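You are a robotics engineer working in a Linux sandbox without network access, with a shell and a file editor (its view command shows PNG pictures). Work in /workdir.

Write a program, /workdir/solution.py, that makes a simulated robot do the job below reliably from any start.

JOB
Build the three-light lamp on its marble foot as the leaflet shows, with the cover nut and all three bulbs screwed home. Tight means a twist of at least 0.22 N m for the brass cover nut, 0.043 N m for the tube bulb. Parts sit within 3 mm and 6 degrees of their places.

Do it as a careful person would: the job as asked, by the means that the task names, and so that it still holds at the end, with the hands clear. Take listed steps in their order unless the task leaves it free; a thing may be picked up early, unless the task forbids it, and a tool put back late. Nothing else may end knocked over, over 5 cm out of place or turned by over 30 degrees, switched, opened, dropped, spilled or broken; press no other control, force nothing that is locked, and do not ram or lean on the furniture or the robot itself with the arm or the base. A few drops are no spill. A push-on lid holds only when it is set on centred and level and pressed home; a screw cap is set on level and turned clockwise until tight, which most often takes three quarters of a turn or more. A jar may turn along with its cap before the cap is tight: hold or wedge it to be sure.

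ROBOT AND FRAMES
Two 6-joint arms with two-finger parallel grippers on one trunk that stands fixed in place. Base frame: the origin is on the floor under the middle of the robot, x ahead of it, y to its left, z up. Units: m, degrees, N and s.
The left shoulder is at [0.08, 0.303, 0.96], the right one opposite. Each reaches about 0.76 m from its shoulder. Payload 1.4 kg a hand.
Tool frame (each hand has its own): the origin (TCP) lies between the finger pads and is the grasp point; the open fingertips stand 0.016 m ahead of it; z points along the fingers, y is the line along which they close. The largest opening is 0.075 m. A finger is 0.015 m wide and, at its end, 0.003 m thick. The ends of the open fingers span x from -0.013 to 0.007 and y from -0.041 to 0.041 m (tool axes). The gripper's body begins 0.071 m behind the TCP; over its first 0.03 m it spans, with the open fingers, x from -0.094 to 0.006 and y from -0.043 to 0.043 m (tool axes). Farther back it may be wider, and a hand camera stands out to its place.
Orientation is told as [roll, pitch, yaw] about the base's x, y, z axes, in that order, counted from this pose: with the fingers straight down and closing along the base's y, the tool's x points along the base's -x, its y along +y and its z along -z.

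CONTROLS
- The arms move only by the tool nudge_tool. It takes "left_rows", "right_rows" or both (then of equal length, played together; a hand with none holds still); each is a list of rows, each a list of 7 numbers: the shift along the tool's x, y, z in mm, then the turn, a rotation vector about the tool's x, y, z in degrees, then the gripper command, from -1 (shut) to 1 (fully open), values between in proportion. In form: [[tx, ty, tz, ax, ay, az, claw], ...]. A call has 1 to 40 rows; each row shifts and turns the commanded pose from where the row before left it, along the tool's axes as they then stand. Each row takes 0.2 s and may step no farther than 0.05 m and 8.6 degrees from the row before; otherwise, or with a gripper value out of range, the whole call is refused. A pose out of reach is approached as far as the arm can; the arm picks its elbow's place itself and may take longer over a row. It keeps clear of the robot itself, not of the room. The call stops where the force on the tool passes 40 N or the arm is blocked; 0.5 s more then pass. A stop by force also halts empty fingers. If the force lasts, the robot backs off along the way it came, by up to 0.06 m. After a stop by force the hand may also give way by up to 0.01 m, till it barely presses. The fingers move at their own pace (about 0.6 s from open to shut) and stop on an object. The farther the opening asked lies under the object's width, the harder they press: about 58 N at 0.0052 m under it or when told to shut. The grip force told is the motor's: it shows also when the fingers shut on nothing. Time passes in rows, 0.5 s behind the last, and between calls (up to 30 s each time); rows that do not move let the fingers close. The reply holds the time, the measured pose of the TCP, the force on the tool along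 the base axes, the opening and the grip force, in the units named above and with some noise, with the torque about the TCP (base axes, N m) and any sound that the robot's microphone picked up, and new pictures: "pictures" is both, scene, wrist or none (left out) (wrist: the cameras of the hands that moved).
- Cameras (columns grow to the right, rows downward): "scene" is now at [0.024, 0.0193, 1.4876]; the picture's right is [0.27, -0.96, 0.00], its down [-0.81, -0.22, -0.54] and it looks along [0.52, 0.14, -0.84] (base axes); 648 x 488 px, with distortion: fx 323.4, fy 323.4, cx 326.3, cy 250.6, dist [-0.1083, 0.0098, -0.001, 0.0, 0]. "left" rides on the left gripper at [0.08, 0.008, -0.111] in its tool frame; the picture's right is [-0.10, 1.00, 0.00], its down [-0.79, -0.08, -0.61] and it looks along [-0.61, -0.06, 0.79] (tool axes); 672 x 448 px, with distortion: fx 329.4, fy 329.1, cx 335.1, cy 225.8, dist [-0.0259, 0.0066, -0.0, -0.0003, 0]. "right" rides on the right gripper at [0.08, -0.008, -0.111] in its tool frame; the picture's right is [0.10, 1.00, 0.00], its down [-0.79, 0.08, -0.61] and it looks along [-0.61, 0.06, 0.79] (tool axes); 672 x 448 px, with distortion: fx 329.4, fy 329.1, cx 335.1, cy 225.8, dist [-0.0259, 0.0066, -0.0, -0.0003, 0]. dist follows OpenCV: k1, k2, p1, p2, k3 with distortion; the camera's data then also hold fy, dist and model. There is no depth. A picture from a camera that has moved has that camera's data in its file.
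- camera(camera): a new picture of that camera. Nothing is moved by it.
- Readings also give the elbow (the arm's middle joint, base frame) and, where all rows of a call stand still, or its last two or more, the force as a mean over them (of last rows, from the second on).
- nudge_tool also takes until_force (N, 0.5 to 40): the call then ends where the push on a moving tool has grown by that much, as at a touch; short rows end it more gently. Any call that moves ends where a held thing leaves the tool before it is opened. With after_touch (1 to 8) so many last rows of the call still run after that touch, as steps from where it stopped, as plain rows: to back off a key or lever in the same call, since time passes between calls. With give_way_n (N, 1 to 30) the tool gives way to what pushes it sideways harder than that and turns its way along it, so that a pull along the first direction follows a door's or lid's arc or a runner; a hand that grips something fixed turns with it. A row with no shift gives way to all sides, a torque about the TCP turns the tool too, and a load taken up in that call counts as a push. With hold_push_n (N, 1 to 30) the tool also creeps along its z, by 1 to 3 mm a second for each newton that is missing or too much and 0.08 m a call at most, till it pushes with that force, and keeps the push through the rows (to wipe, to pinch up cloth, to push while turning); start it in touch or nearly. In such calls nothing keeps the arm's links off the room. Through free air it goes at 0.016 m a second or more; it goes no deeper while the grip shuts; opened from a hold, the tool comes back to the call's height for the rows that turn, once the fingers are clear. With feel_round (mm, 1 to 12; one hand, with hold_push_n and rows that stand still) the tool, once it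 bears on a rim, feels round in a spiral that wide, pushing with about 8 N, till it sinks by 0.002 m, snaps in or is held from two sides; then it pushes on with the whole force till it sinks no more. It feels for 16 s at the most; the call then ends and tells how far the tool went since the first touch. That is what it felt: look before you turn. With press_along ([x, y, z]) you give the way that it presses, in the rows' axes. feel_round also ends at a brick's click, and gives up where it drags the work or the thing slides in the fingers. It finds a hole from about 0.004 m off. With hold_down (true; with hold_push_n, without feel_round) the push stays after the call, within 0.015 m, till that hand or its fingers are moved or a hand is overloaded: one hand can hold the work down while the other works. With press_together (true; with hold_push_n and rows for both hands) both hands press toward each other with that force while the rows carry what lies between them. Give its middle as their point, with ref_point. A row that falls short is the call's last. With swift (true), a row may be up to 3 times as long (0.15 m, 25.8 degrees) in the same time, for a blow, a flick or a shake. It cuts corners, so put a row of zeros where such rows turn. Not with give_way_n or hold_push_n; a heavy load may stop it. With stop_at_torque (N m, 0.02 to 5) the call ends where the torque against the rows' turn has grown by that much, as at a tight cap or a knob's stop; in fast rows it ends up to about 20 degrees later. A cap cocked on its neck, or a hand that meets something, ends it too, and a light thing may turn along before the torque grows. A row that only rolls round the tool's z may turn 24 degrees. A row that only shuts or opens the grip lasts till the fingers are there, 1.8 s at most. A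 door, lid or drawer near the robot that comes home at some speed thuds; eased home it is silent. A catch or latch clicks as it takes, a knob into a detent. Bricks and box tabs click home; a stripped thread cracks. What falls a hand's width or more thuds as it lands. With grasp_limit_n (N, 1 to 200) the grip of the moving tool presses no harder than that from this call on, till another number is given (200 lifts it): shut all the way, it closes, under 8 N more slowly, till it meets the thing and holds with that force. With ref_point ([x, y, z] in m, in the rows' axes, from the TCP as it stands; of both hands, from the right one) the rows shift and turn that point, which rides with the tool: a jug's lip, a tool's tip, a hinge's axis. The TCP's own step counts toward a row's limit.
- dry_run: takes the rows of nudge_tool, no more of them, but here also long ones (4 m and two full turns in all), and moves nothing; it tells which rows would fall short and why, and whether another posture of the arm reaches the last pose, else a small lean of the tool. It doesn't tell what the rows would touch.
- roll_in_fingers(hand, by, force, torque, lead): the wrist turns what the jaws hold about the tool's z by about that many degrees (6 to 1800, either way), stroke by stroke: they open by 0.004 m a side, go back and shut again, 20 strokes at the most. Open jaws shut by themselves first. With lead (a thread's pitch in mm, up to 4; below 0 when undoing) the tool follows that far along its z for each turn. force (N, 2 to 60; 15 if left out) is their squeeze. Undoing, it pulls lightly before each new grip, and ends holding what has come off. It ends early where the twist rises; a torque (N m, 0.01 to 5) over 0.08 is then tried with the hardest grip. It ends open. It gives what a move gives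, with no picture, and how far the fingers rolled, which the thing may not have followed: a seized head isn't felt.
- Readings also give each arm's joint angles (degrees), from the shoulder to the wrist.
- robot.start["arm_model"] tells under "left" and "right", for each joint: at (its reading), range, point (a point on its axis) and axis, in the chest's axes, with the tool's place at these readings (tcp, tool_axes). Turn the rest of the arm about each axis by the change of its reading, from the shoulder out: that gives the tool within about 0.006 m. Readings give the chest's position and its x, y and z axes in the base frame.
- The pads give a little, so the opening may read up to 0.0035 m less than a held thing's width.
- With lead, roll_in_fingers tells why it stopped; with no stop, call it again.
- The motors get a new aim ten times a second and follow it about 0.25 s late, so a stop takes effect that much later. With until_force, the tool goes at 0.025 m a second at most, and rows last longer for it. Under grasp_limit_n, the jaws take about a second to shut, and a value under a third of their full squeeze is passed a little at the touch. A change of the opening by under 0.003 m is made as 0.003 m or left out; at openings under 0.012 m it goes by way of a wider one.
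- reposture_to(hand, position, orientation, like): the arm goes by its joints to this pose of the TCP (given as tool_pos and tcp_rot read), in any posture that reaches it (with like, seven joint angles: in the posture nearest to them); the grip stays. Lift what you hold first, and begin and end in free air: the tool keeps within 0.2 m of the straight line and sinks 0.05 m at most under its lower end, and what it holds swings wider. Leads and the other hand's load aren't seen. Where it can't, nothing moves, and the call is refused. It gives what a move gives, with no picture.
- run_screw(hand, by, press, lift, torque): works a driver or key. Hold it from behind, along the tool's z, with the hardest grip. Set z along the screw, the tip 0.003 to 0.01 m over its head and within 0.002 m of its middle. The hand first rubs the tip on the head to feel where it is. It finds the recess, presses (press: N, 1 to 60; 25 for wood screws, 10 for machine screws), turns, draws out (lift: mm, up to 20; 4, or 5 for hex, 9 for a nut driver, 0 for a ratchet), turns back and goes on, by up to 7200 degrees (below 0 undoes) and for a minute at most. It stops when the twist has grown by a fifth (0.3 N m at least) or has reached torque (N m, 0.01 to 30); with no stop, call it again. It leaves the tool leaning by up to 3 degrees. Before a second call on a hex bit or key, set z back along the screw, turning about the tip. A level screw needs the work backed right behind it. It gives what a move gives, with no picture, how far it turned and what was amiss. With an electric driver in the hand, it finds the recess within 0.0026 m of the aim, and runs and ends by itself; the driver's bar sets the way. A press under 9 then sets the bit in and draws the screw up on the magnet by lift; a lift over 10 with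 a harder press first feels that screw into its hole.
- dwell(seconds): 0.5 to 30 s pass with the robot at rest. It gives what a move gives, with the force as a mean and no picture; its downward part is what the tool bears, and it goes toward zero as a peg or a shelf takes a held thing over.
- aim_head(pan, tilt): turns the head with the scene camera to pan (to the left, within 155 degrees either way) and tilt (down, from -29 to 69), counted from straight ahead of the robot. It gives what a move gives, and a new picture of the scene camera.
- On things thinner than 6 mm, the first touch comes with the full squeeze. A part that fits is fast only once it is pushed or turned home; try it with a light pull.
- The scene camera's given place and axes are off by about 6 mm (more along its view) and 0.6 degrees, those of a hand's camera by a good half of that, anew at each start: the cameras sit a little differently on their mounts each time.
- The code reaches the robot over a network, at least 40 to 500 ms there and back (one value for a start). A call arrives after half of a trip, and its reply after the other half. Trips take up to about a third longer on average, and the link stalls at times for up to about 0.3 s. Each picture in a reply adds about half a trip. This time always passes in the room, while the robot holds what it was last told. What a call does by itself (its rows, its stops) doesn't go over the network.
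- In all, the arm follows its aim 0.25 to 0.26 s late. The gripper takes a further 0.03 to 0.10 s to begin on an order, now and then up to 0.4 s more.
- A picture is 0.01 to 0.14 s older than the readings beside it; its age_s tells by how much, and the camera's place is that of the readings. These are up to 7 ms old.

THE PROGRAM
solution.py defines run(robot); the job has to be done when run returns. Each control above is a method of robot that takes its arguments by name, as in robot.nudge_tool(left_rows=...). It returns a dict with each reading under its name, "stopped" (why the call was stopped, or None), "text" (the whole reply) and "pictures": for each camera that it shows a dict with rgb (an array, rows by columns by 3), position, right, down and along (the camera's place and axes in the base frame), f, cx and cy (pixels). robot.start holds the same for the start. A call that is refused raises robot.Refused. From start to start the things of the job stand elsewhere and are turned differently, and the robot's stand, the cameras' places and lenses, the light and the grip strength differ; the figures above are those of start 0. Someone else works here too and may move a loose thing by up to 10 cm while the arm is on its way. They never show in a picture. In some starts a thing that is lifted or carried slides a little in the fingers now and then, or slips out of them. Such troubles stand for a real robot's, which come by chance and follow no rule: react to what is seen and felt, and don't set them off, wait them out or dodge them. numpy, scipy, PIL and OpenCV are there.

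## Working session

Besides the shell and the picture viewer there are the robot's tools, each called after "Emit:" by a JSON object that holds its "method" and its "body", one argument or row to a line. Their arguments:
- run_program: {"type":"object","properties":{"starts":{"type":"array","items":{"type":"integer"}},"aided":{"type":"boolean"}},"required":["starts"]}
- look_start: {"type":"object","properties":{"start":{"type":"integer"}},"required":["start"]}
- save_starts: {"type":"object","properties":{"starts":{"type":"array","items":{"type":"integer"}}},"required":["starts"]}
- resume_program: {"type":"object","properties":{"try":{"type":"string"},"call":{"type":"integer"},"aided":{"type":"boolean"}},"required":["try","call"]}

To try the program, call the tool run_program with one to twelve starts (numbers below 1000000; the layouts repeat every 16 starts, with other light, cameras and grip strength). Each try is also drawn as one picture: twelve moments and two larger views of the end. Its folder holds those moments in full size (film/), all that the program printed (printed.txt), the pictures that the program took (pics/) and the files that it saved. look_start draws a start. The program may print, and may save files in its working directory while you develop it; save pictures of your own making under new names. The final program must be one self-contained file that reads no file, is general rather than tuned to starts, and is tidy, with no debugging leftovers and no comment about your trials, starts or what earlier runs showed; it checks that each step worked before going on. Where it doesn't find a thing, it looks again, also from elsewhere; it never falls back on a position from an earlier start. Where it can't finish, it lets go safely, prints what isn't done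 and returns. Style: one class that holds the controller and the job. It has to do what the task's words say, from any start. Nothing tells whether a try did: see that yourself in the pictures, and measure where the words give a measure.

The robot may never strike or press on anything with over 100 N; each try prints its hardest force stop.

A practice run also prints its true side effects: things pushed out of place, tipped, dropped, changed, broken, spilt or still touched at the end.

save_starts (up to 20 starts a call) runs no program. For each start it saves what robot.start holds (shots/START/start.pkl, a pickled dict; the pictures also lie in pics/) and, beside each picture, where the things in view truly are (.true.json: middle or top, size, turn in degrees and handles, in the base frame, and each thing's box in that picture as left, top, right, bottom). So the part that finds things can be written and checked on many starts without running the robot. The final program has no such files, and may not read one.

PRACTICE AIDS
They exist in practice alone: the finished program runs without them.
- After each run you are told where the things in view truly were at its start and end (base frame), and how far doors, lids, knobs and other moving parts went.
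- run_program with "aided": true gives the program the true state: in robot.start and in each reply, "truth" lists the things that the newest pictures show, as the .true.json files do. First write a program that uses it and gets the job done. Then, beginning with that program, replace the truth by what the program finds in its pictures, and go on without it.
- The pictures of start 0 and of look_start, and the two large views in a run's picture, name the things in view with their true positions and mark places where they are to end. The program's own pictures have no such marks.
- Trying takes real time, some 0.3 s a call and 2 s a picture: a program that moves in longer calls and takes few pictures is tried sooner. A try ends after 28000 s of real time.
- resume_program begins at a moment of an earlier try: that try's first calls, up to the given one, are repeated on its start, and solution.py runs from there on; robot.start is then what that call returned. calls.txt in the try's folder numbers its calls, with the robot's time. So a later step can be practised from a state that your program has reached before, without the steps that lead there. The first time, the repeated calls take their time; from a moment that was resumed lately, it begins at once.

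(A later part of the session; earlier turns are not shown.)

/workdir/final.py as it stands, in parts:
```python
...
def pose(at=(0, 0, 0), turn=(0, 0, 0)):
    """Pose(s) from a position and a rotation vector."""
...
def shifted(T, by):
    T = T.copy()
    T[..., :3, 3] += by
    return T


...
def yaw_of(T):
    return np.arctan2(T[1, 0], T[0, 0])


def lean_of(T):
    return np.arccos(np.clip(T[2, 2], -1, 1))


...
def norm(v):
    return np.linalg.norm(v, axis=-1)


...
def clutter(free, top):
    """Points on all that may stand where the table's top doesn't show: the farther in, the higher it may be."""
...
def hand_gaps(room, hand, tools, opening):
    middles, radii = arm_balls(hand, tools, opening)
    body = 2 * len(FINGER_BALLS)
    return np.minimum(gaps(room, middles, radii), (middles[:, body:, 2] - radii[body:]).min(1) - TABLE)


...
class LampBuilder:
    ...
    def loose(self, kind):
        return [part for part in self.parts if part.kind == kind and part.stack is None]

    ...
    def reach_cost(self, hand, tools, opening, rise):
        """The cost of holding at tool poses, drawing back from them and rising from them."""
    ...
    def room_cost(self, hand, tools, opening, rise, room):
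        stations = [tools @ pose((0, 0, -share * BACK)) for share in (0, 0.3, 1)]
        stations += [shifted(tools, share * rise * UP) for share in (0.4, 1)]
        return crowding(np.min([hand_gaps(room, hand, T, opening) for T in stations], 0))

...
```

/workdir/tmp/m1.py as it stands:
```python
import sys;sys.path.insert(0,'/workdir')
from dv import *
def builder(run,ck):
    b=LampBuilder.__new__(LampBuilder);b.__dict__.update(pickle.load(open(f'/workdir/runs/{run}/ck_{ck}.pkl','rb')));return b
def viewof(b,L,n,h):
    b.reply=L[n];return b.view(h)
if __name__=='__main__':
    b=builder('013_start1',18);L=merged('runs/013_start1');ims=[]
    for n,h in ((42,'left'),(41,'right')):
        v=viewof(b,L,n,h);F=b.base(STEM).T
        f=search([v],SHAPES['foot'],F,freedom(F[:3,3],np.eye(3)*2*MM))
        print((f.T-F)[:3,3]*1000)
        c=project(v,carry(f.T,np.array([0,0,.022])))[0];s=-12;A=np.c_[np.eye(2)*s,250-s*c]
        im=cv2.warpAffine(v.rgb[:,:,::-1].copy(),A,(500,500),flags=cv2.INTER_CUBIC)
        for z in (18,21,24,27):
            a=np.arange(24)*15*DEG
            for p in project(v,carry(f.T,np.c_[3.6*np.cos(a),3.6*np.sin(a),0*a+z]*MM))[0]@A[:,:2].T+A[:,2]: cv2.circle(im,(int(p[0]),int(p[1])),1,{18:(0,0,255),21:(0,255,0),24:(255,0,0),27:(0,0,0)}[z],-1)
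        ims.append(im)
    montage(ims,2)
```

```bash
cd /workdir; cat src/b1_shapes.py src/b2_fit.py
```

```text
# ---------------------------------------------------------------- shapes

BRASS, RED, BLUE, WHITE, BLACK, WOOD, BARE, STEEL = range(8)


class Shape:
    """A skin of four-cornered facets, from lofts: (rings of corners in mm, paint)."""

    def __init__(self, *lofts, spacing=2.0, blank=lambda x, y, z: False):
        self.lofts, corners, facets, edges, paints = lofts, [], [], [], []
        for rings, paint in lofts:
            n, m = rings.shape[:2]
            v = sum(map(len, corners)) + np.arange(n * m).reshape(n, m)
            f = sum(map(len, facets)) + np.arange((n - 1) * m).reshape(n - 1, m)
            w = np.roll(v, -1, 1)
            corners.append(rings.reshape(-1, 3) * MM)
            facets.append(np.stack([v[:-1], w[:-1], w[1:], v[1:]], -1).reshape(-1, 4))
            edges += [np.stack([v[1:-1], w[1:-1], f[:-1], f[1:]], -1).reshape(-1, 4),
                      np.stack([v[1:], v[:-1], np.roll(f, 1, 1), f], -1).reshape(-1, 4)]
            paints.append(np.full(f.size, paint))
        self.corners, edges = np.vstack(corners), np.vstack(edges)
        self.facets, self.paints = self.corners[np.vstack(facets)], np.concatenate(paints)
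        areas = np.cross(self.facets[:, 2] - self.facets[:, 0], self.facets[:, 3] - self.facets[:, 1]) / 2
        self.normals, self.areas = unit(areas), norm(areas)
        lengths = norm(self.corners[edges[:, 1]] - self.corners[edges[:, 0]])
        counts = np.ceil(lengths / (spacing * MM) - 1e-3).astype(int)
        which = np.repeat(np.arange(len(edges)), counts)
        self.edges = edges[which]
        self.share = (np.arange(len(which)) - (np.cumsum(counts) - counts)[which] + 0.5) / counts[which]
        start, end = self.corners[self.edges[:, 0]], self.corners[self.edges[:, 1]]
        self.spots, self.along = start + self.share[:, None] * (end - start), unit(end - start)
        self.lengths = (lengths / np.maximum(counts, 1))[which]
        self.sides = self.normals[self.edges[:, 2:]]
        self.crease = (((self.sides[:, 0] * self.sides[:, 1]).sum(1) < np.cos(50 * DEG))
                       & ~np.asarray(blank(*self.spots.T / MM)))
        self.middle = (self.corners.min(0) + self.corners.max(0)) / 2
        self.centre = self.areas @ self.facets.mean(1) / self.areas.sum()
        self.radius = norm(self.corners - self.middle).max()
        self.skin = thinned(self.spots, 5 * MM)

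    def lofts_at(self, T):
        return [(carry(T, rings * MM) / MM, paint) for rings, paint in self.lofts]


def thinned(points, cell):
    return points[np.unique(np.floor(points / cell), axis=0, return_index=True)[1]]


def lathe(paint, profile, sides=32, at=(0, 0, 0)):
    """A turned body. The profile is r, z, r, z ... from the bottom's middle round the outside."""
    r, z = np.reshape(profile, (-1, 2)).T[..., None]
    angle = np.arange(sides) * 2 * np.pi / sides
    r = r * (1 + (np.pi / sides) ** 2 / 6)
    return np.stack(np.broadcast_arrays(r * np.cos(angle), r * np.sin(angle), z), -1) + at, paint


def stack(paint, outlines, heights):
    """A body through level outlines, closed at both ends."""
    rings = [np.c_[outline, np.full(len(outline), z)] for outline, z in zip(outlines, heights)]
    return np.array([rings[0] * 0 + rings[0].mean(0), *rings, rings[-1] * 0 + rings[-1].mean(0)]), paint


def oblong(x0, x1, y0, y1):
    return np.array([[x0, y0], [x1, y0], [x1, y1], [x0, y1]], float)


def spun(loft, angle):
    return carry(upright(0, 0, 0, angle), loft[0]), loft[1]


def hub_shape(rim=29.0, floor=6.5, top=17.2, slot=8.2, flare=9.7, boss=9.0, boss_top=20.2, pin_top=21.3):
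    def sector(half):
        angle = np.linspace(np.arcsin(half / rim), 120 * DEG - np.arcsin(half / rim), 9)
        return np.vstack([(half / np.sqrt(3), half), rim * np.c_[np.cos(angle), np.sin(angle)]])

    third = [(stack(BRASS, [sector(slot), sector(slot), sector(flare)], [floor, top - 2.5, top])[0][1:], BRASS),
             lathe(STEEL, [2.9, floor, 2.9, pin_top - 2.5, 1.3, pin_top, 0, pin_top], 12, (PIN / MM, 0, 0))]
    plate = lathe(BRASS, [0, 0, rim, 0, rim, floor, boss, floor, boss, boss_top, 4, boss_top, 4, 0], 36)
    return Shape(plate, *[spun(loft, k * 120 * DEG) for loft in third for k in range(3)],
                 blank=lambda x, y, z: (abs(z - floor) < 0.1) & (np.cos(3 * np.arctan2(y, x)) < 0.6))


def arm_shape(base=14.4, seat=25.0, tube=9.65, inner=-83.3, outer=-60.2, half=7.55, high=13.9, neck=5.8):
    x, z = np.linspace(outer, 1 - base, 11), 7 + 12.2 * np.sin(np.linspace(0, np.pi, 11)) ** 1.5
    slope = np.arctan(np.gradient(z, x))[:, None]
    c, s = neck * np.cos(np.arange(12) * 30 * DEG), neck * np.sin(np.arange(12) * 30 * DEG)
    bow = np.stack(np.broadcast_arrays(x[:, None] - s * np.sin(slope), c, z[:, None] + s * np.cos(slope)), -1)
    return Shape(lathe(BLACK, [0, 0, base, 0, base, seat, tube, seat, tube, seat + 0.1]),
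                 lathe(BRASS, [tube, seat, tube, 78.5, tube - 1.2, 80, 7.45, 80, 7.45, 60]),
                 stack(BLACK, [oblong(inner, outer, -half, half)] * 2, [0, high]), (bow, BLACK),
                 lathe(BLACK, [3.1, high, 3.1, high + 0.1, 0, high + 0.1], 12, (-EYE / MM, 0, 0)))


def finger_shape(side):
    z, x, inner, outer = np.array([[-76, -94, 3, 25], [-53, -80, 3, 25], [-32, -45, 1.5, 17.5], [-10, -26, 0, 8],
                                   [0, -17, 0, 6], [15, -4, 0, 3]]).T
    y = np.sort([side * inner, side * outer], 0)
    return Shape(stack(BLACK, [oblong(x[k], 7, *y[:, k]) for k in range(6)], z))


PIN, EYE = 19.8 * MM, 74.9 * MM        # hub's middle to a pin; an arm's tube to its eye
HOLES = (-52, 0, 52)                   # mm along the block
FINGERS = {side: finger_shape(side) for side in (1, -1)}
PALM = Shape(stack(BLACK, [oblong(-94, 8, -43, 43)] * 2, [-105, -62]))
SHAPES = {
    "foot": Shape(lathe(WHITE, [0, 0, 67.8, 0, 67.8, 14.1, 61.5, 18.3, 3.65, 22.6], 48),
                  lathe(BRASS, [3.65, 22.6, 3.65, 115, 2.5, 118, 0, 118], 16), spacing=3),
    "column": Shape(lathe(RED, [0, 0, 24, 0, 24, 4.7, 15.2, 9.9, 20.5, 17, 22.8, 25, 21.4, 30, 17.3, 38, 12.4, 46.1,
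                                20.6, 53, 20.6, 58, 4.2, 58, 4.2, 40])),
    "hub": hub_shape(),
    "arm": arm_shape(),
    "nut": Shape(lathe(BRASS, [0, 0, 27, 0, 27, 2.1, 12, 6.3, 12, 19.1, 13.85, 22.8, 13.95, 28.8, 12.3, 34, 9.1, 38.2,
                               4.8, 41, 0, 41.9])),
    "cup": Shape(lathe(BRASS, [12.5, 0, 23, 0, 25.5, 10.6, 22.9, 10.6, 20.9, 2.6, 10.1, 2.6, 12.5, 0])),
    "sleeve": Shape(lathe(WHITE, [0, 0, 13.45, 0, 13.45, 37, 18.95, 37, 18.95, 40, 13.4, 40, 13.4, 48.2, 12.2, 50,
                                  9.9, 50, 9.9, 20])),
    "bulb": Shape(lathe(STEEL, [0, 0, 4.1, 0, 6.5, 2.8, 6.5, 13.9, 0, 13.9], 24),
                  lathe(WHITE, [0, 13.9, 9, 13.9, 12, 21.4, 12, 47, 9.55, 54.2, 4.1, 57.6, 0, 57.7], 24)),
    "shade": Shape(lathe(BLUE, [46.5, 0, 48, 0, 27.8, 69, 26.7, 69.6], 40),
                   lathe(WHITE, [26.7, 69.6, 26.7, 69.7, 23.7, 69.7, 23.7, 60], 40), spacing=3),
    "block": Shape(stack(WOOD, [oblong(-80, 80, -22, 22)] * 2, [0, 18]),
                   *[lathe(WOOD, [7.2, 18, 7.2, 18.1, 0, 18.1], 16, (x, 0, 0)) for x in HOLES], spacing=3),
}


def hand_shapes(tool, opening):
    return [(PALM, tool)] + [(FINGERS[s], tool @ pose((0, s * opening / 2, 0))) for s in (1, -1)]


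def joined(things, about=np.zeros(3), within=np.inf):
    """Several things, given as (shape, pose), as one shape that is fitted by its edges near a point."""
    def gathered(name, moves):
        return np.concatenate([getattr(shape, name) @ T[:3, :3].T + moves * T[:3, 3] for shape, T in things])

    spots, corners = gathered("spots", 1), gathered("corners", 1)
    distances, middle = norm(spots - about), (corners.min(0) + corners.max(0)) / 2
    near = distances < max(within, distances.min() + within / 3)
    return Record(spots=spots[near], along=gathered("along", 0)[near], sides=gathered("sides", 0)[near],
                  lengths=np.concatenate([shape.lengths for shape, _ in things])[near],
                  crease=np.concatenate([shape.crease for shape, _ in things])[near], corners=corners, middle=middle,
                  facets=gathered("facets", 1), normals=gathered("normals", 0), radius=norm(corners - middle).max())


# ---------------------------------------------------------------- fitting shapes to pictures

def prepare(view):
    """Adds to a view its tones (light and two colour differences) and a map of its edges' directions."""
    r, g, b = np.moveaxis(np.sqrt((view.rgb.astype(np.float32) + 6) / 261), -1, 0)
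    view.tones = np.dstack([cv2.GaussianBlur((r + 2 * g + b) / 4, (0, 0), 0.6),
                            cv2.GaussianBlur(np.dstack([r - g, 0.6 * (b - g)]), (0, 0), 0.9)])
    gx, gy = (cv2.Scharr(view.tones, cv2.CV_32F, *d, scale=1 / 32) for d in ((1, 0), (0, 1)))
    xx, xy, yy = (gx * gx).sum(-1), (gx * gy).sum(-1), (gy * gy).sum(-1)
    view.grain = max(float(np.sqrt(np.percentile(xx + yy, 30))), 0.002)
    view.ridges = np.dstack([xx - yy, 2 * xy]) / (xx + yy + (3 * view.grain) ** 2)[..., None]
    return view


def painted(view, things):
    """Which pixels the things, given as (shape, pose), cover."""
    mask = np.zeros(view.rgb.shape[:2], np.uint8)
    for shape, T in things:
        pixels, depth = project(view, carry(T, shape.facets.reshape(-1, 3)))
        for facet in np.int32(pixels.reshape(-1, 4, 2)[depth.reshape(-1, 4).min(1) > 0.01]):
            cv2.fillConvexPoly(mask, facet, 1)
    return mask


def sample(image, pixels):
    flat = np.float32(pixels).reshape(-1, pixels.shape[-2], 2)
    found = [cv2.remap(image, flat[k:k + 30000], None, cv2.INTER_LINEAR) for k in range(0, len(flat), 30000)]
    return np.concatenate(found).reshape(pixels.shape[:-1] + image.shape[2:])


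def in_picture(view, pixels, depth):
    size = np.array(view.rgb.shape[1::-1])
    return (depth > 0.03) & (np.abs(pixels - size / 2) < size / 2 - 4).all(-1)


def hidden(eye, points, things):
    """Which points lie behind one of the things, given as (shape, pose)."""
    covered = np.zeros(len(points), bool)
    for shape, T in things:
        local = carry(inv(T), np.vstack([eye, points]))
        rays, middle = local[1:] - local[0], shape.middle - local[0]
        near = np.flatnonzero(~covered & (norm(np.cross(unit(rays), middle)) < shape.radius))
        if len(near):
            facets = shape.facets - local[0]
            offset = (facets.mean(1) * shape.normals).sum(1)
            facets, planes = facets[offset < -1e-6], (shape.normals / np.minimum(offset, -1e-6)[:, None])[offset < -1e-6]
            walls = np.cross(facets, np.roll(facets, -1, 1))
            hit = np.float32(rays[near] - 1.5 * MM * unit(rays[near])) @ np.float32(planes.T) > 1
            for k in range(4):
                hit &= np.float32(rays[near]) @ np.float32(walls[:, k].T) <= 0
            covered[near] = hit.any(1)
    return covered


def outline(view, shape, T, others=(), most=300):
    """Spots on the shape's edges that show in the view, and the pixels of edge that each stands for."""
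    eye = carry(inv(T), view.T[:3, 3])
    facing = (shape.sides @ (eye - shape.spots)[..., None])[..., 0] > 0
    spots = np.flatnonzero((facing[:, 0] != facing[:, 1]) | (shape.crease & facing[:, 0]))
    points = carry(T, shape.spots[spots])
    pixels, depth = project(view, points)
    run = project(view, points + shape.along[spots] @ T[:3, :3].T * shape.lengths[spots, None])[0] - pixels
    keep = np.flatnonzero(in_picture(view, pixels, depth) & (norm(run) > 0.2))
    stride = max(1.0, len(keep) / (2 * most))
    keep = keep[np.arange(0, len(keep) - 0.5, stride).astype(int)]
    keep = keep[~hidden(view.T[:3, 3], points[keep], [*view.hands, *others, (shape, T)])]
    return Record(spots=spots[keep], points=shape.spots[spots[keep]], weights=stride * norm(run[keep]),
                  normals=unit(run[keep]) @ [[0, 1], [-1, 0]])


def agreement(ridges, line, pixels):
    """How well an outline at these pixels lies on a picture's edges: the sum over its length, each pixel up to 1."""
    x, y = line.normals.T
    found = sample(ridges, pixels)
    return found.reshape(found.shape[:-2] + (-1,)) @ np.float32(np.c_[x * x - y * y, 2 * x * y] * line.weights[:, None]).ravel()


def freedom(about, shifts=(), turns=()):
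    """The ways a thing may have moved, one a row: shifts, and turns about a point, each of its likely size."""
    return np.array([np.r_[s, 0, 0, 0] for s in shifts] + [np.r_[np.cross(about, t), t] for t in turns])


def screwed(twist):
    motion = np.zeros((4, 4))
    motion[:3, :3], motion[:3, 3] = skew(twist[3:]), twist[:3]
    return linalg.expm(motion)


def edge_misses(view, line, T, reach):
    """How far along its normal each spot of an outline finds an edge, and how clearly."""
    steps = np.arange(-np.ceil(2 * reach) - 1, np.ceil(2 * reach) + 1.1, 0.5)
    pixels = project(view, carry(T, line.points))[0][:, None] + steps[:, None] * line.normals[:, None]
    across = line.normals[:, None] @ [[0, 1], [-1, 0]]
    tones = sum(sample(view.tones, pixels + k * across) for k in (-1, 0, 1)) / 3
    slope = norm(tones[:, 2:] - tones[:, :-2])
    peak = (slope[:, 1:-1] >= slope[:, :-2]) & (slope[:, 1:-1] > slope[:, 2:])
    merit = peak * np.sqrt(slope[:, 1:-1]) * np.exp(-0.5 * (steps[2:-2] / reach) ** 2)
    best, rows = merit.argmax(1) + 1, np.arange(len(merit))
    a, b, c = (slope[rows, best + k] for k in (-1, 0, 1))
    misses = steps[best + 1] + np.clip(0.25 * (a - c) / np.minimum(a - 2 * b + c, -1e-9), -0.5, 0.5)
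    return misses, peak.any(1) * b * b / (b * b + (4 * view.grain) ** 2)


def fit(views, shape, T, free, others=(), start=None, reach=2.5):
    """Moves a shape from T, in the ways that are free, till it lies on the edges in the views.

    Returns its pose, the freedom that is left, the share of its outline found and that outline's length."""
    amounts = np.zeros(len(free)) if start is None else np.array(start, float)
    for step in range(9):
        now = screwed(amounts @ free) @ T
        if step % 3 == 0:
            lines = [(view, line) for view in views if len((line := outline(view, shape, now, others)).points)]
        H, pull, width = np.eye(len(free)), -amounts, max(1.0, reach * 0.8 ** step)
        for view, line in lines:
            points = carry(now, line.points)
            rates = (line.normals[:, None] @ pixel_rates(view.T, view.K[0, 0], points))[:, 0]
            rates = np.c_[rates, np.cross(points, rates)] @ free.T
            misses, clear = edge_misses(view, line, now, width)
            weights = 0.5 * line.weights * clear / (1 + (1.6 * misses / width) ** 2) ** 2
            H, pull = H + rates.T @ (weights[:, None] * rates), pull + rates.T @ (weights * misses)
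        amounts = amounts + np.linalg.solve(H, pull)
    now, length = screwed(amounts @ free) @ T, sum(line.weights.sum() for _, line in lines)
    found = sum(agreement(view.ridges, line, project(view, carry(now, line.points))[0]) for view, line in lines)
    return Record(T=now, free=np.linalg.solve(np.linalg.cholesky(H), free), amounts=amounts,
                  share=float(found / max(length, 1)), length=length)


def search(views, shape, T, free, others=(), span=2.5, tries=3):
    """Like fit, but first scans the three freedoms that show most, out to `span` times their likely size."""
    lines = [(view, line) for view in views if len((line := outline(view, shape, T, others, 50)).points)]
    if not lines:
        return Record(T=T, free=free, amounts=np.zeros(len(free)), share=0.0, length=0.0)
    rates = []
    for view, line in lines:
        points = carry(T, line.points)
        rates.append(pixel_rates(view.T, view.K[0, 0], points) @ (free[:, :3].T - skew(points) @ free[:, 3:].T))
    across = np.vstack([(line.normals[:, None] @ rate)[:, 0] for (_, line), rate in zip(lines, rates)])
    _, sizes, ways = np.linalg.svd(across / np.sqrt(len(across)))
    steps = [int(min(span * size / 1.2, most)) for size, most in zip(sizes, (16, 12, 4))]
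    grid = np.stack(np.meshgrid(*[np.arange(-n, n + 1) * span / max(n, 1) for n in steps], indexing="ij"), -1)
    amounts = grid @ ways[:len(steps)]
    merit = sum(agreement(cv2.GaussianBlur(view.ridges, (0, 0), 0.9), line,
                          np.float32(project(view, carry(T, line.points))[0])
                          + np.tensordot(np.float32(amounts), np.float32(rate), (-1, -1)))
                for (view, line), rate in zip(lines, rates))
    merit = merit / sum(line.weights.sum() for _, line in lines) - 0.008 * (grid ** 2).sum(-1)
    peaks = np.argwhere((merit == ndimage.maximum_filter(merit, 3)) & (merit >= min(0.6 * merit.max() - 0.03, merit.max())))
    peaks = sorted(map(tuple, peaks), key=lambda peak: -merit[peak])[:tries]
    return max((fit(views, shape, T, free, others, amounts[peak]) for peak in peaks),
               key=lambda found: found.share - 0.006 * found.amounts @ found.amounts)
```

```bash
cd /workdir; ./lg 029_start7 100 200 all | head -120; ls runs | tail -12; df -h /workdir | tail -1
```

```text
100   fit rest arm r 0.8 815 [ 0.2  0.3 -1.1 -0.1]
100 rests arm [ 0.7  0.6 -1.6]
101 settle right [ 0.8 -0.1 -1.5] [-0.1 -0.   0.2]
102   fit rest arm r 0.73 1054 [ 0.   0.2 -0.1  0.1]
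102 rests arm [-0.1  1.  -0.2]
104 gripped arm right 30.0 [0.5 0.3 1.5] -0.7 38.9
105   fit held arm r 0.71 1144 [ 0.2 -0.1 -0.4 -0.4 -0.5  0.2 -0. ]
105 hold moved arm [-1.   0.5  0.1] [-0.4 -1.5  0.3]
105 ===== mount arm 0 clock 315.8 real 346 cpu 34
106 view left 0.74 [-7.8 24.6 22.5]
108 settle right [-0.2 -1.4 -2.5] [-0.7  0.2 -0.1]
110   fit parts3 r 0.74 43 [-0.3  0.6  0.3 -0.1]
110   fit parts3 l 0.59 1046 [ 1.3 -0.8 -1.9  0.2]
110 lamp [ 3.9 -2.4 -2.8] 0.34 0.59 2
110   fit parts3 r -0.53 10 [-0.  0.  0. -0. -0.  0.]
110   fit held arm r 0.66 1157 [ 0.4  0.2 -0.5  0.1 -0.  -0.  -0.1]
110   fit parts3 l 0.59 1039 [ 0.3 -0.1 -0.4  0.1  0.1 -0.3]
110   fit held arm l 0.61 536 [ 1.3 -0.7 -0.1  1.1  1.  -0.5 -0.2]
110   fit near l 0.51 567 [-0.2  0.2 -0.  -0.5  0.3 -0.1]
110   fit near l 0.6 239 [0.3 0.2 0.4 0.2 0.1 0.1]
110 sight left [-1.9 -4.5  1.7] [-3.1  0.  -0.4] [1.6 0.4 0.7]
110 hold moved arm [ 4.5 -1.  -2.7] [ 1.5  2.7 -0.4]
110 miss [-7.2 -1.9 28.2]
111 settle right [-1.1 -1.2 -2. ] [-0.7  0.1 -0. ]
112 settle right [0.4 0.8 0.2] [ 0.2 -0.  -0.2]
113 settle right [0.2 0.4 2.2] [ 0.1 -0.2  0.1]
115   fit parts3 r 0.72 42 [-1.4  0.8  0.6  0.1]
115   fit parts3 l 0.61 1039 [-0.   0.  -1.9  0. ]
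115 lamp [-0.   0.1 -2.9] 0.06 0.61 2
115   fit parts3 r 0.0 0 [0. 0. 0. 0. 0. 0.]
115   fit held arm r 0.67 1163 [-0.5 -0.4  0.  -1.  -1.   0.6 -0. ]
115   fit parts3 l 0.62 1033 [ 0.2 -0.  -0.2  0.1  0.2  0.2]
115   fit held arm l 0.62 519 [ 0.1 -0.2  0.2 -0.2  0.1  0.2 -0.2]
115   fit near l 0.56 479 [-0.3  0.1 -0.1 -0.7  0.2 -0.1]
115   fit near l 0.66 231 [0.1 0.  0.1 0.2 0.1 0.2]
115 sight left [-1.   0.5  0.6] [ 0.3  0.4 -0.7] [1.6 0.4 0.7]
115 hold moved arm [ 0.4  0.4 -0.6] [-0.  -0.1  0.9]
115 miss [-0.2  0.8 21.1]
116 settle right [-0.2 -0.6 -1.8] [-0.   0.2  0.1]
117 settle right [ 0.8 -0.4  1.5] [ 0.  -0.1  0.1]
118 settle right [-1.9  1.   1. ] [-0.  -0.   0.2]
119 entered [ 4.   0.7 -3.5] [-1.1, -0.7, 0.8]
120 spiral [ 1.5 -0.4 -4.7] [0.4, 1.4, 1.5]
121 lowered [5.5 0.8 3.6] [0.6, 0.0, 2.0]
124   fit parts3 r 0.74 228 [-1.9  1.1  0.8 -0.1]
124 lamp [-5.6  3.2  1.2] -0.23 0.74 1
124   fit parts3 r 0.75 173 [ 0.1  0.1  0.1  0.4 -0.2 -0. ]
124   fit seated r 0.07 871 [-1.2 -0.5 -0.3  0.   0.   0.8]
124 seated [-2.1  1.9 -4.7] 3.0 0.07 871
124   fit parts3 l 0.66 967 [ 2.1 -1.3 -2.5  0.1  0.2  0.3]
124   fit seated l 0.15 535 [-0.1 -1.  -0.4  0.   0.  -2.6]
124 seated [-1.1 -8.1 -4.8] 2.99 0.15 535
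124   fit parts3 r 0.75 173 [ 0.1  0.1  0.1  0.4 -0.2 -0. ]
124   fit seated r 0.08 845 [-0.2 -0.6 -0.7 -0.8 -0.4  0.4]
124 seated [-0.6 -0.4 -6.6] 9.16 0.08 845
124   fit parts3 l 0.66 967 [ 2.1 -1.3 -2.5  0.1  0.2  0.3]
124   fit seated l 0.17 495 [-0.3 -0.3 -1.9  1.8 -1.1 -0.6]
124 seated [-1.3 -2.3  7.4] 18.73 0.17 495
124 SETBACK the arm isn't on its seat
127 ===== arm 0 clock 362.6 real 403 cpu 36
127 view left 0.02 [-47.6  43.1  27.7]
127 view right 0.09 [91.6 44.9 28.6]
128 view left 3.49 [-90.9  36.8  28.5]
128 view right 2.87 [80.5 43.2 32.4]
129 view left 6.95 [-14.2  50.9  31. ]
129 view right 5.56 [47.9 53.9 30.8]
130 found [('arm', 0.44, 96)] {}
130 ===== arm 0 clock 376.7 real 417 cpu 41
130 leg arm direct right 1.58
132   fit rest arm r 0.75 668 [-0.6  0.8 -0.4  0.1]
132 rests arm [-2.   1.9 -0.6]
133 settle right [ 0.6 -0.7  1.4] [ 0.  -0.3  0.1]
134   fit rest arm r 0.74 790 [-0.1  0.1 -0.2  0. ]
134 rests arm [-0.4  0.2 -0.4]
136 gripped arm right 30.0 [ 0.3 -0.1 -2.9] -0.7 38.6
137   fit held arm r 0.71 788 [ 0.5  0.1 -0.9 -0.1 -0.5  0.   0.2]
137 hold moved arm [-0.5  0.3 -1.1] [-0.4 -1.5 -0.4]
137 ===== mount arm 0 clock 396.3 real 432 cpu 42
138 view left 2.9 [-102.    18.3   29.2]
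140 settle right [-0.2  1.8  1.8] [0.4 0.3 0. ]
142   fit parts3 r 0.0 0 [0. 0. 0. 0.]
142   fit parts3 l 0.54 1135 [ 0.2 -1.5 -0.1  0.2]
142 lamp [ 0.6 -4.6 -0.1] 0.35 0.54 2
142   fit parts3 r 0.0 0 [0. 0. 0. 0. 0. 0.]
142   fit held arm r 0.77 795 [ 0.2  0.2  0.2  0.2 -0.1 -0.1 -0. ]
142   fit parts3 l 0.55 1132 [-0.2 -0.1  0.3 -1.   0.9  0.3]
142   fit held arm l 0.55 552 [ 0.2 -0.4 -1.3  0.6 -0.  -0.3 -0.2]
142   fit near l 0.41 431 [-0.2 -0.1  0.3  0.5  0.2 -0.1]
142   fit near l 0.51 198 [-0.1 -0.  -0.1 -0.   0.1  0. ]
142 sight left [-2.3 -1.6  2.1] [-0.4 -0.7 -0.9] [0.5 1.5 0.5]
142 hold moved arm [ 0.3 -2.7 -3.3] [ 0.8 -0.7  0.6]
142 miss [-1.3  6.  29.9]
143 settle right [ 0.2  1.6 -0.5] [ 0.2  0.2 -0.1]
144 settle right [-0.   0.6  5.6] [ 0.2 -0.4  0.2]
145 settle right [ 0.  -1.6 -3. ] [-0.2  0.3 -0.2]
147   fit parts3 r 0.0 0 [0. 0. 0. 0.]
147   fit parts3 l 0.59 1054 [ 0.1  0.1 -0.1 -0.2]
147 lamp [ 0.2  0.2 -0.1] -0.41 0.59 2
147   fit parts3 r 0.0 0 [0. 0. 0. 0. 0. 0.]
147   fit held arm r 0.64 821 [-0.4  2.5  1.8 -0.1  0.1  0.7 -1.5]
147   fit parts3 l 0.57 1054 [-0.1  0.2  0.5 -0.9  0.9  0.1]
147   fit held arm l 0.61 539 [-0.4 -0.1  1.1  1.   0.3 -0.4 -0.4]
147   fit near l 0.47 418 [-0.1 -0.2  0.6  0.5 -0.  -0.1]
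147   fit near l 0.56 193 [-0.5  0.1 -0.  -0.1  0.2  0. ]
147 sight left [-0.9 -0.9 -0.5] [-1.1  0.5 -1.5] [0.5 1.5 0.5]
147 hold moved arm [ 1.  -2.7  1.3] [1.6 0.6 0.8]
147 miss [-2.3 -1.8 15.5]
148 settle right [-0.6 -0.5 -1.8] [-0.1  0.2 -0.1]
149 settle right [-0.2  1.2  0.2] [ 0.1 -0.3  0.1]
150 settle right [-0.1 -1.3  1.3] [-0.2  0.3  0.1]
151 entered [ 1.1 -1.1 -3.4] [0.8, 0.2, 0.8]
152 spiral [ 2.7  1.6 -6. ] [0.7, 0.1, 1.5]
153 lowered [6.5 1.9 1.8] [1.1, 0.2, 1.3]
156   fit parts3 r 0.0 0 [0. 0. 0. 0.]
156   fit parts3 l 0.5 1011 [-0.  -0.3 -0.3  0.3]
156 lamp [-0.1 -1.  -0.4] 0.64 0.5 2
156   fit parts3 r 0.0 0 [0. 0. 0. 0. 0. 0.]
156   fit seated r 0.12 661 [ 0.5  1.7 -0.9  0.   0.   1.9]
156 seated [ 1.3  7.2 -6.1] 3.0 0.12 661
156   fit parts3 l 0.52 1027 [-0.3 -0.1  0.3 -0.8  0.9  0.1]
027_start1
028_start1
029_start0
029_start2
029_start3
029_start4
029_start5
029_start6
029_start7
029_start8
030_start0
031_start0
/dev/vda        252G  4.0G   78G   5% /
```

```bash
cd /workdir; cat solution.py | head -40; for s in 3 6 2; do echo "--- $s"; grep -n "SETBACK\|site" runs/029_start$s/dev.txt | cut -c1-140; done; cat dv.py | head -40
```

```text
import sys,pickle
sys.path.insert(0,'/workdir')
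from devrun import *
def run(robot):
    b=LampBuilder(robot);P=pickle.load(open('/workdir/tmp/probes.pkl','rb'));out=[]
    def row(A,B,c):
        s=inv(A)@B;return np.r_[s[:3,3]/MM,turn_between(np.eye(4),s)/DEG,c].round(3).tolist()
    for k,(L0,L1,R) in enumerate(P):
        c=[1,1,-.4][k%3]
        try: t=robot.dry_run(left_rows=[row(L0,L0,c),row(b.aim['left'],L0,c),row(L0,L1,c)],right_rows=[row(b.aim['right'],R,c),row(R,R,c),row(R,R,c)])['text']
        except robot.Refused as e: t='refused '+str(e)
        out.append(t)
    pickle.dump(out,open('probe_out.pkl','wb'));print(out[:3])
--- 3
2:11 site [0.4 0. ] 70 3.59 5.32
21:24 SETBACK no way to move the cup
48:46 SETBACK the fingers met something beside the column
142:97 SETBACK the arm can't be brought to its seat as it is held
543:291 SETBACK no way to move the cup
545:291 SETBACK no way to move the cup
547:291 SETBACK no way to move the cup
--- 6
3:11 site [ 0.4 -0. ] 60 4.82 27.14
5:11 SETBACK no way to move the bulb
255:143 SETBACK the arm isn't on its seat
772:374 SETBACK the sleeve isn't where it was
869:428 SETBACK the fingers met something beside the bulb
1156:578 SETBACK no way to move the bulb
1159:584 SETBACK no way to move the bulb
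1161:584 SETBACK no way to move the bulb
--- 2
2:11 site [ 0.4 -0.1] 110 6.7 23.33
39:38 SETBACK no way to move the bulb
44:46 SETBACK the foot isn't where it was
124:95 SETBACK the hub slipped out of the fingers
272:178 SETBACK the arm doesn't go on
349:224 SETBACK the arm doesn't go on
440:274 SETBACK the arm doesn't go on
"""offline helpers"""
import sys,pickle,time,glob
for f in sorted(glob.glob('/workdir/src/[ab]*.py')): exec(compile(open(f).read(),f,'exec'))
from devlib import load,rpy2R
from mont import montage,tag
np.set_printoptions(precision=2,suppress=True,linewidth=170)
def merged(run):
    L={};last={}
    for e in load('/workdir/'+run+'/log.pkl'):
        last={**last,'pictures':{},**e['r']};L[e['n']]=last
    return L
def readpose(r,h):
    T=pose(r[h+'_tool_pos']);T[:3,:3]=rpy2R(r[h+'_tcp_rot']);return T
def qof(r,h): return np.radians(np.array(r[h+'_joint angles'])[[0,1,3,4,5,6]])
def toolof(r,h,E): return corrected(h,qof(r,h),E[h])@readpose(r,h)
def cal(r,c,E):
    p=r['pictures'][c];v=Record(hand=c if c!='scene' else None,rgb=p['rgb'],given=camera_pose(p),K=np.array([[p['f'],0,p['cx']],[0,p['fy'],p['cy']],[0,0,1.]]),dist=np.array(p['dist'],float))
    v.T=v.given
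    if v.hand:
        v.q=qof(r,c);v.read=readpose(r,c);m=corrected(c,v.q,E[c]);v.tool=m@v.read;v.T=seated(m@v.given,v.tool,E[c][6:12])
    v.hands=[s for h in HANDS for s in hand_shapes(toolof(r,h,E),r[h+'_gripper_width'])]
    return prepare(v)
def draw(v,things,size=400,t='',others=(),pad=1.25,about=None):
    """crop round the first thing with outlines"""
    sh,T=things[0][:2];px=project(v,carry(T,sh.corners))[0] if about is None else project(v,about)[0]
    lo,hi=np.maximum(px.min(0),0),np.minimum(px.max(0),v.rgb.shape[1::-1]);c=(lo+hi)/2;w=max((hi-lo).max()*pad,30);s=size/w*(-1 if v.hand else 1)
    A=np.c_[np.eye(2)*s,size/2-s*c];im=cv2.warpAffine(v.rgb[:,:,::-1].copy(),A,(size,size),flags=cv2.INTER_CUBIC);im=(255*(im/255.)**.65).astype(np.uint8)
    for k,(sh,T) in enumerate(things):
        l=outline(v,sh,T,[x for j,x in enumerate(things) if j!=k]+list(others))
        if len(l.points):
            for p in project(v,carry(T,l.points))[0]@A[:,:2].T+A[:,2]: cv2.circle(im,(int(p[0]*16),int(p[1]*16)),16,[(0,255,0),(255,0,255),(0,255,255),(255,255,0)][k%4],-1,cv2.LINE_AA,4)
    return tag(im,t)
KIND={'foot':'foot','column':'column','hub':'hub','lamp arm':'arm','nut':'nut','cup':'cup','sleeve':'sleeve','shade':'shade','bulb':'bulb'}
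def truths(tr):
    out=[]
    for t in tr:
        k=[v for n,v in KIND.items() if n in t['name']]
        if not k: continue
        k=k[0];T=upright(*t['centre'][:2],t['foot_top_z'][0],t['yaw']*DEG)
        if k=='arm': T=T@pose((.035,0,0))
```

```bash
cd /workdir; cat > tmp/n1.py <<'E'
import sys;sys.path.insert(0,'/workdir/tmp')
from m1 import *
run,ck,kind=sys.argv[1],int(sys.argv[2]),sys.argv[3]
b=builder(run,ck);print('site',b.site[:2,3],yaw_of(b.site)/DEG,'setbacks',b.setbacks)
for p in b.parts:
    if p.stack is None: print(p.kind,(p.T[:3,3]*1000).round(),round(lean_of(p.T)/DEG),p.hand,end=' | ')
print()
for p in b.loose(kind):
    room=b.room(but=[p]);H=HOLDS[kind]
    print(kind,p.T[:3,3]*1000,p.T[:3,2])
    for h in HANDS:
        tools=p.T@H.T;c=b.reach_cost(h,tools,H.opening,BACK);k=np.flatnonzero((c<12)&H.clear)
        r=b.room_cost(h,tools[k],H.opening[k],BACK,room) if len(k) else np.array([])
        print('  ',h,'reach',len(k),'room',np.isfinite(r).sum(),'best',(c[k]+r).min(initial=np.inf),'finite reach',(np.isfinite(c)&H.clear).sum())
E
python tmp/n1.py 029_start3 291 cup; python tmp/n1.py 029_start6 578 bulb; python tmp/n1.py 029_start2 38 bulb
```

```text
site [0.37 0.04] 71.72598453068267 setbacks 2
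bulb [ 292. -370.  751.] 90 None | block [ 521. -295.  741.] 0 None | sleeve [284. 105. 740.] 0 None | sleeve [283. 267. 742.] 0 None | bulb [ 365. -279.  751.] 90 None | sleeve [273. 365. 742.] 0 None | shade [463. 357. 740.] 0 None | shade [276. 540. 740.] 0 None | bulb [ 459. -164.  751.] 90 None | shade [421. 511. 740.] 0 None | cup [213. 213. 740.] 0 None | 
cup [212.53 212.51 739.51] [0. 0. 1.]
   left reach 158 room 0 best inf finite reach 158
   right reach 99 room 0 best inf finite reach 99
site [ 0.37 -0.02] 60.92376294849701 setbacks 0
bulb [574.  59. 752.] 90 None | shade [379. 634. 740.] 0 None | block [ 591. -136.  740.] 0 None | shade [518. 496. 738.] 0 None | shade [518. 661. 739.] 0 None | 
bulb [573.84  59.15 751.51] [-0.18 -0.98  0.  ]
   left reach 0 room 0 best inf finite reach 0
   right reach 8 room 0 best inf finite reach 8
site [ 0.36 -0.07] 109.99999999999999 setbacks 0
cup [529. 293. 740.] 0 None | cup [354. 125. 740.] 0 None | cup [443. 329. 739.] 0 None | foot [481. 172. 741.] 0 None | sleeve [370. 395. 740.] 0 None | nut [ 458. -254.  738.] 0 None | block [ 568. -175.  740.] 0 None | bulb [ 345. -324.  750.] 90 None | column [401.  27. 739.] 0 None | sleeve [317. 262. 740.] 0 None | shade [374. 643. 741.] 0 None | hub [317.  44. 740.] 0 None | arm [ 446. -166.  739.] 0 None | shade [550. 407. 740.] 0 None | arm [442. 406. 740.] 0 None | sleeve [353. 325. 740.] 0 None | shade [534. 597. 740.] 0 None | bulb [492. -28. 751.] 90 None | bulb [ 558. -268.  750.] 90 None | arm [ 510. -112.  739.] 0 None | 
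bulb [ 344.93 -323.6   750.44] [-0.35  0.94  0.  ]
   left reach 3 room 0 best inf finite reach 3
   right reach 16 room 16 best 0.0399999999999997 finite reach 16
bulb [491.56 -27.65 750.68] [0.4  0.91 0.  ]
   left reach 0 room 0 best inf finite reach 0
   right reach 2 room 2 best 0.03999999999999929 finite reach 2
bulb [ 557.99 -268.32  749.7 ] [-0.84 -0.54  0.  ]
   left reach 0 room 0 best inf finite reach 0
   right reach 2 room 0 best inf finite reach 2
```

```bash
cd /workdir; ./lg 029_start3 0 50 | head -60; ./lg 029_start3 255 295 | grep "=====\|leg\|SETB\|rests"; python tmp/n1.py 029_start3 24 cup; ls runs/029_start3 | head -30
```

```text
11 found [] {}
11 site [0.4 0. ] 70 3.59 5.32
11 ===== foot 3 clock 51.3 real 113 cpu 24
11 leg bulb table right 13.27
13 rests bulb [ 1.1  0.5 -1.4]
15 rests bulb [ 1.4 -0.1 -0.1]
17 gripped bulb right -45.0 [-1.   0.3 -0.1] -1.3 13.4
22 set down [ 1.6  0.2 -1.8] [ 0.1 -0.2 -0. ] [0.0, -1.0, -1.1]
24 rests bulb [ 0.3 -0.6 -0.9]
24 ===== foot 3 clock 110.2 real 159 cpu 26
24 SETBACK no way to move the cup
27 ===== foot 3 clock 116.5 real 164 cpu 28
27 leg foot table left 0.36
29 rests foot [ 2.1 -1.  -0.8]
31 rests foot [0.9 0.8 0.1]
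33 gripped foot left 22.0 [ 0.   0.8 -1.8] 0.5 57.2
38 set down [-1.5  1.7 -0. ] [ 0.6  0.4 -0. ] [-5.0, 4.7, 6.0]
40 rests foot [-0.4 -1.2  0.8]
40 ===== column 3 clock 155.4 real 197 cpu 30
40 leg column direct left 0.01
41 rests column [ 0.9 -2.1 -0.2]
45 rests column [ 0.2 -0.4  0.4]
46 SETBACK the fingers met something beside the column
49 ===== column 3 clock 175.2 real 211 cpu 31
49 leg column direct left 0.39
50 rests column [ 2.4  1.4 -0.8]
257 ===== mount cup 0 clock 744.1 real 849 cpu 53
270 ===== cup 2 clock 776.9 real 884 cpu 54
270 leg cup direct left 0.92
272 rests cup [ 1.4  2.4 -1.1]
275 rests cup [-0.3 -1.3  0.1]
278 ===== mount cup 2 clock 801.7 real 904 cpu 55
291 ===== cup 1 clock 832.1 real 938 cpu 57
291 SETBACK no way to move the cup
291 ===== cup 1 clock 832.1 real 938 cpu 57
291 SETBACK no way to move the cup
291 ===== cup 1 clock 832.1 real 939 cpu 57
291 SETBACK no way to move the cup
293 ===== end clock 842.5 real 945 cpu 58
site [0.37 0.04] 70.0 setbacks 0
cup [319. 201. 741.] 0 None | bulb [ 292. -370.  751.] 90 None | cup [403. 206. 740.] 0 None | column [ 359. -136.  740.] 0 None | block [ 521. -295.  741.] 0 None | sleeve [284. 105. 740.] 0 None | sleeve [283. 267. 742.] 0 None | nut [ 458. -100.  739.] 0 None | bulb [ 365. -279.  751.] 90 None | sleeve [273. 365. 742.] 0 None | arm [ 285. -318.  740.] 0 None | foot [405.  72. 742.] 0 None | shade [463. 357. 740.] 0 None | arm [278. -42. 740.] 0 None | arm [ 445. -404.  740.] 0 None | hub [ 272. -133.  740.] 0 None | shade [276. 540. 740.] 0 None | bulb [ 459. -164.  751.] 90 None | shade [421. 511. 740.] 0 None | cup [213. 213. 740.] 0 None | 
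cup [319.45 200.79 741.03] [0. 0. 1.]
   left reach 209 room 111 best 0.006399999999999978 finite reach 209
   right reach 94 room 24 best 0.0064000000000001 finite reach 94
cup [403.48 205.62 739.93] [0. 0. 1.]
   left reach 219 room 137 best 0.006399999999999978 finite reach 219
   right reach 61 room 5 best 0.6472514989098684 finite reach 61
cup [212.53 212.51 739.51] [0. 0. 1.]
   left reach 158 room 0 best inf finite reach 158
   right reach 99 room 0 best inf finite reach 99
calls.txt
ck_102.pkl
ck_108.pkl
ck_11.pkl
ck_122.pkl
ck_129.pkl
ck_143.pkl
ck_151.pkl
ck_163.pkl
ck_171.pkl
ck_184.pkl
ck_24.pkl
ck_250.pkl
ck_257.pkl
ck_27.pkl
ck_270.pkl
ck_278.pkl
ck_291.pkl
ck_293.pkl
ck_40.pkl
ck_49.pkl
ck_56.pkl
ck_68.pkl
ck_76.pkl
ck_90.pkl
ck_97.pkl
dev.txt
film
film.png
fits
```

View /workdir/runs/029_start3/film.png

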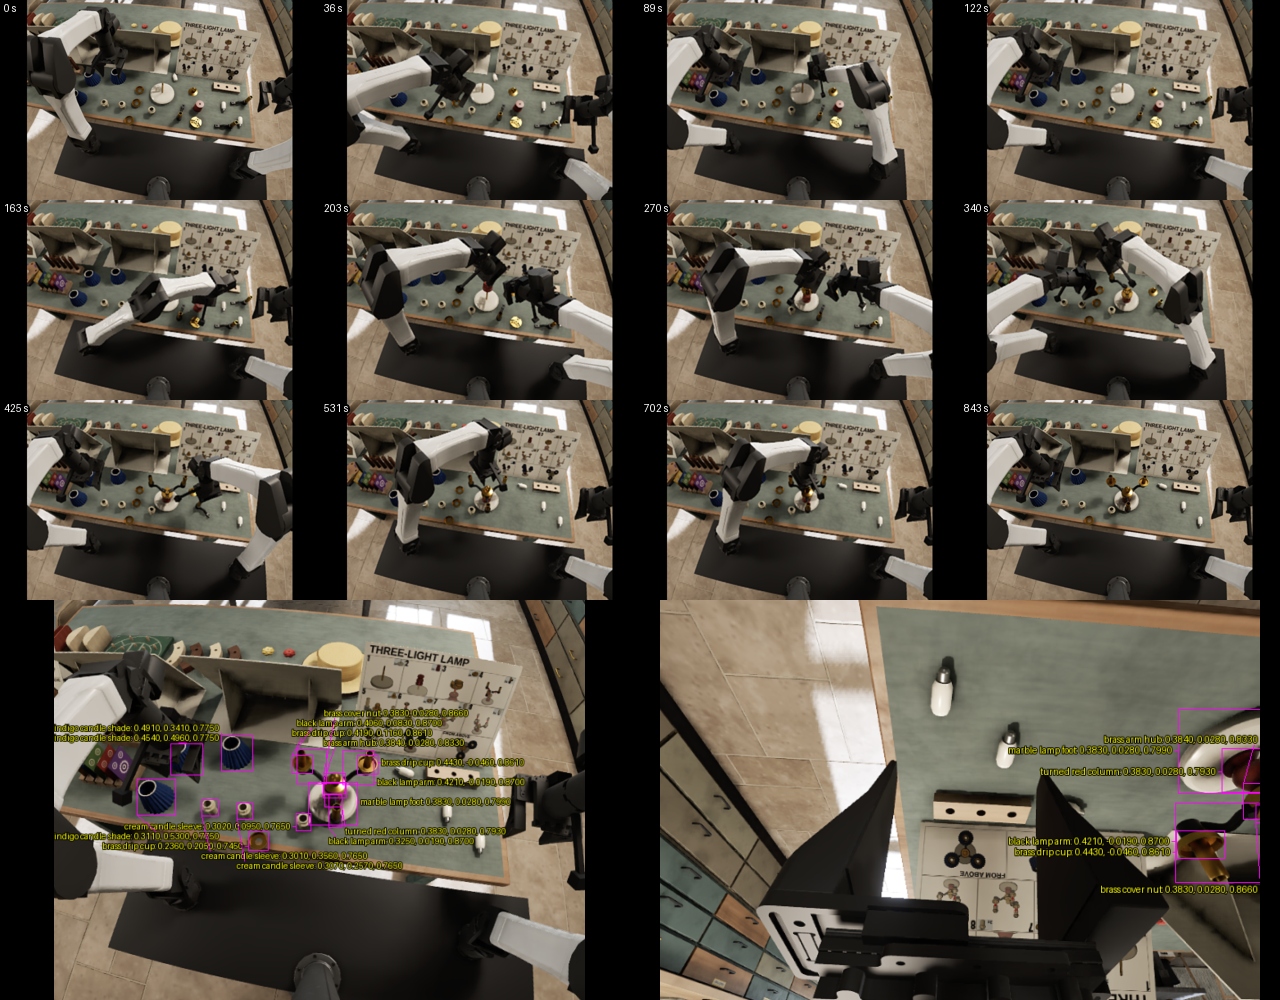

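```bash
cd /workdir; cat > tmp/n2.py <<'E'
import sys;sys.path.insert(0,'/workdir/tmp')
from m1 import *
b=builder(sys.argv[1],int(sys.argv[2]));kind=sys.argv[3];p=b.loose(kind)[int(sys.argv[4])];H=HOLDS[kind]
room=b.room(but=[p]);print('clutter near',(norm(b.clutter[:,:2]-p.T[:2,3])<.08).sum())
none=Record(tree=cKDTree(np.array([[9,9,9.]])),balls=[])
for h in HANDS:
    tools=p.T@H.T;c=b.reach_cost(h,tools,H.opening,BACK);k=np.flatnonzero(np.isfinite(c)&H.clear)
    st=[tools[k] @ pose((0, 0, -share * BACK)) for share in (0, 0.3, 1)]+[shifted(tools[k], share * BACK * UP) for share in (0.4, 1)]
    if not len(k): continue
    g=np.array([hand_gaps(room,h,T,H.opening[k]) for T in st]).T;d=np.array([hand_gaps(none,h,T,H.opening[k]) for T in st]).T
    for j in np.argsort(-g.min(1))[:6]:
        T=tools[k[j]];print(h,'tilt',round(H.tilt[k[j]]/DEG),'z',T[:3,2],'x',T[:3,0],'cost',round(c[k[j]],1),'gaps',g[j]*1000,'deck',d[j]*1000)
E
python tmp/n2.py 029_start3 24 cup 2;python tmp/n2.py 029_start6 578 bulb 0;python tmp/n2.py 029_start2 38 bulb 2
```

```text
clutter near 0
left tilt -30 z [-0.47  0.17 -0.87] x [-0.81  0.3   0.5 ] cost 0.2 gaps [-1.67 -1.27 24.63  5.79 27.33] deck [ 9.17 24.6  35.   22.79 27.33]
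left tilt -15 z [-0.09  0.24 -0.97] x [-0.33  0.91  0.26] cost 0.0 gaps [-4.25 -2.52  1.51 -4.25 -4.25] deck [-4.25 -2.52  1.51 -4.25 -4.25]
left tilt -15 z [-0.13  0.22 -0.97] x [-0.48  0.84  0.26] cost 0.0 gaps [-7.6   3.12 11.38  2.97  2.97] deck [-7.6   3.12 11.38  2.97  2.97]
left tilt -30 z [-0.38 -0.32 -0.87] x [-0.66 -0.56  0.5 ] cost 0.2 gaps [-7.75  7.56 29.11  9.06 17.15] deck [11.03 24.62 35.   17.15 17.15]
left tilt -15 z [-0.13 -0.22 -0.97] x [-0.48 -0.84  0.26] cost 0.0 gaps [-8.71  3.12 11.38  2.97  2.97] deck [-7.6   3.12 11.38  2.97  2.97]
left tilt -30 z [-0.09  0.49 -0.87] x [-0.15  0.85  0.5 ] cost 0.2 gaps [-8.85 -9.   -2.03 -7.67 -7.67] deck [-7.67 -5.98 -2.03 -7.67 -7.67]
right tilt 37 z [-0.52  0.3  -0.8 ] x [ 0.69 -0.4  -0.6 ] cost 0.8 gaps [-3.37  6.79 20.85 -3.37  2.91] deck [-3.37  6.79 30.54 -3.37  2.91]
right tilt 37 z [-0.46  0.39 -0.8 ] x [ 0.61 -0.51 -0.6 ] cost 0.5 gaps [-8.92  0.07 18.78 -8.92 -0.52] deck [-8.92  0.07 21.09 -8.92 -0.52]
right tilt -30 z [-0.43  0.25 -0.87] x [-0.75  0.43  0.5 ] cost 0.5 gaps [-5.57 -9.9  24.74  2.21 21.88] deck [ 9.96 24.69 35.   21.88 21.88]
right tilt 30 z [-0.43  0.25 -0.87] x [ 0.75 -0.43 -0.5 ] cost 0.9 gaps [-13.07  -4.63  15.28 -13.07  -4.66] deck [-13.07  -4.63  15.28 -13.07  -4.66]
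right tilt 37 z [-0.39  0.46 -0.8 ] x [ 0.51 -0.61 -0.6 ] cost 0.5 gaps [-14.41  -5.61  12.05 -13.15  -2.61] deck [-13.15  -5.61  12.05 -13.15  -2.61]
right tilt 30 z [ 0.    0.5  -0.87] x [-0.   -0.87 -0.5 ] cost 0.2 gaps [-14.97 -14.97 -14.97 -14.97 -14.97] deck [-14.97 -14.97 -14.97 -14.97 -14.97]
clutter near 142
right tilt -30 z [ 0.16  0.85 -0.5 ] x [-0.09 -0.49 -0.87] cost 2.6 gaps [-31.7  -21.95   0.8   -5.7   24.02] deck [-31.7  -21.95   0.8   -5.7   33.3 ]
right tilt -30 z [ 0.16  0.85 -0.5 ] x [-0.09 -0.49 -0.87] cost 2.6 gaps [-31.7  -21.95   0.8   -5.7   23.  ] deck [-31.7  -21.95   0.8   -5.7   33.3 ]
right tilt -15 z [ 0.17  0.95 -0.26] x [-0.05 -0.25 -0.97] cost 4.8 gaps [-71.36 -66.31 -54.54 -45.36  -6.36] deck [-71.36 -66.31 -54.54 -45.36  -6.36]
right tilt -15 z [ 0.17  0.95 -0.26] x [-0.05 -0.25 -0.97] cost 4.8 gaps [-71.36 -66.31 -54.54 -45.36  -6.36] deck [-71.36 -66.31 -54.54 -45.36  -6.36]
right tilt -15 z [ 0.17  0.95 -0.26] x [-0.05 -0.25 -0.97] cost 4.8 gaps [-72.4  -67.35 -55.57 -46.4   -7.4 ] deck [-72.4  -67.35 -55.57 -46.4   -7.4 ]
right tilt 0 z [ 0.18  0.98 -0.  ] x [-0. -0. -1.] cost 7.9 gaps [-107.49 -107.49 -107.49  -81.49  -42.49] deck [-107.49 -107.49 -107.49  -81.49  -42.49]
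clutter near 160
right tilt -90 z [ 0.  0. -1.] x [-0.84 -0.54 -0.  ] cost 0.8 gaps [-2.35  4.46 15.32  4.6  15.32] deck [35. 35. 35. 35. 35.]
right tilt -90 z [ 0.  0. -1.] x [-0.84 -0.54 -0.  ] cost 1.9 gaps [-13.18  -6.5    5.74  -6.27   5.74] deck [35. 35. 35. 35. 35.]
```

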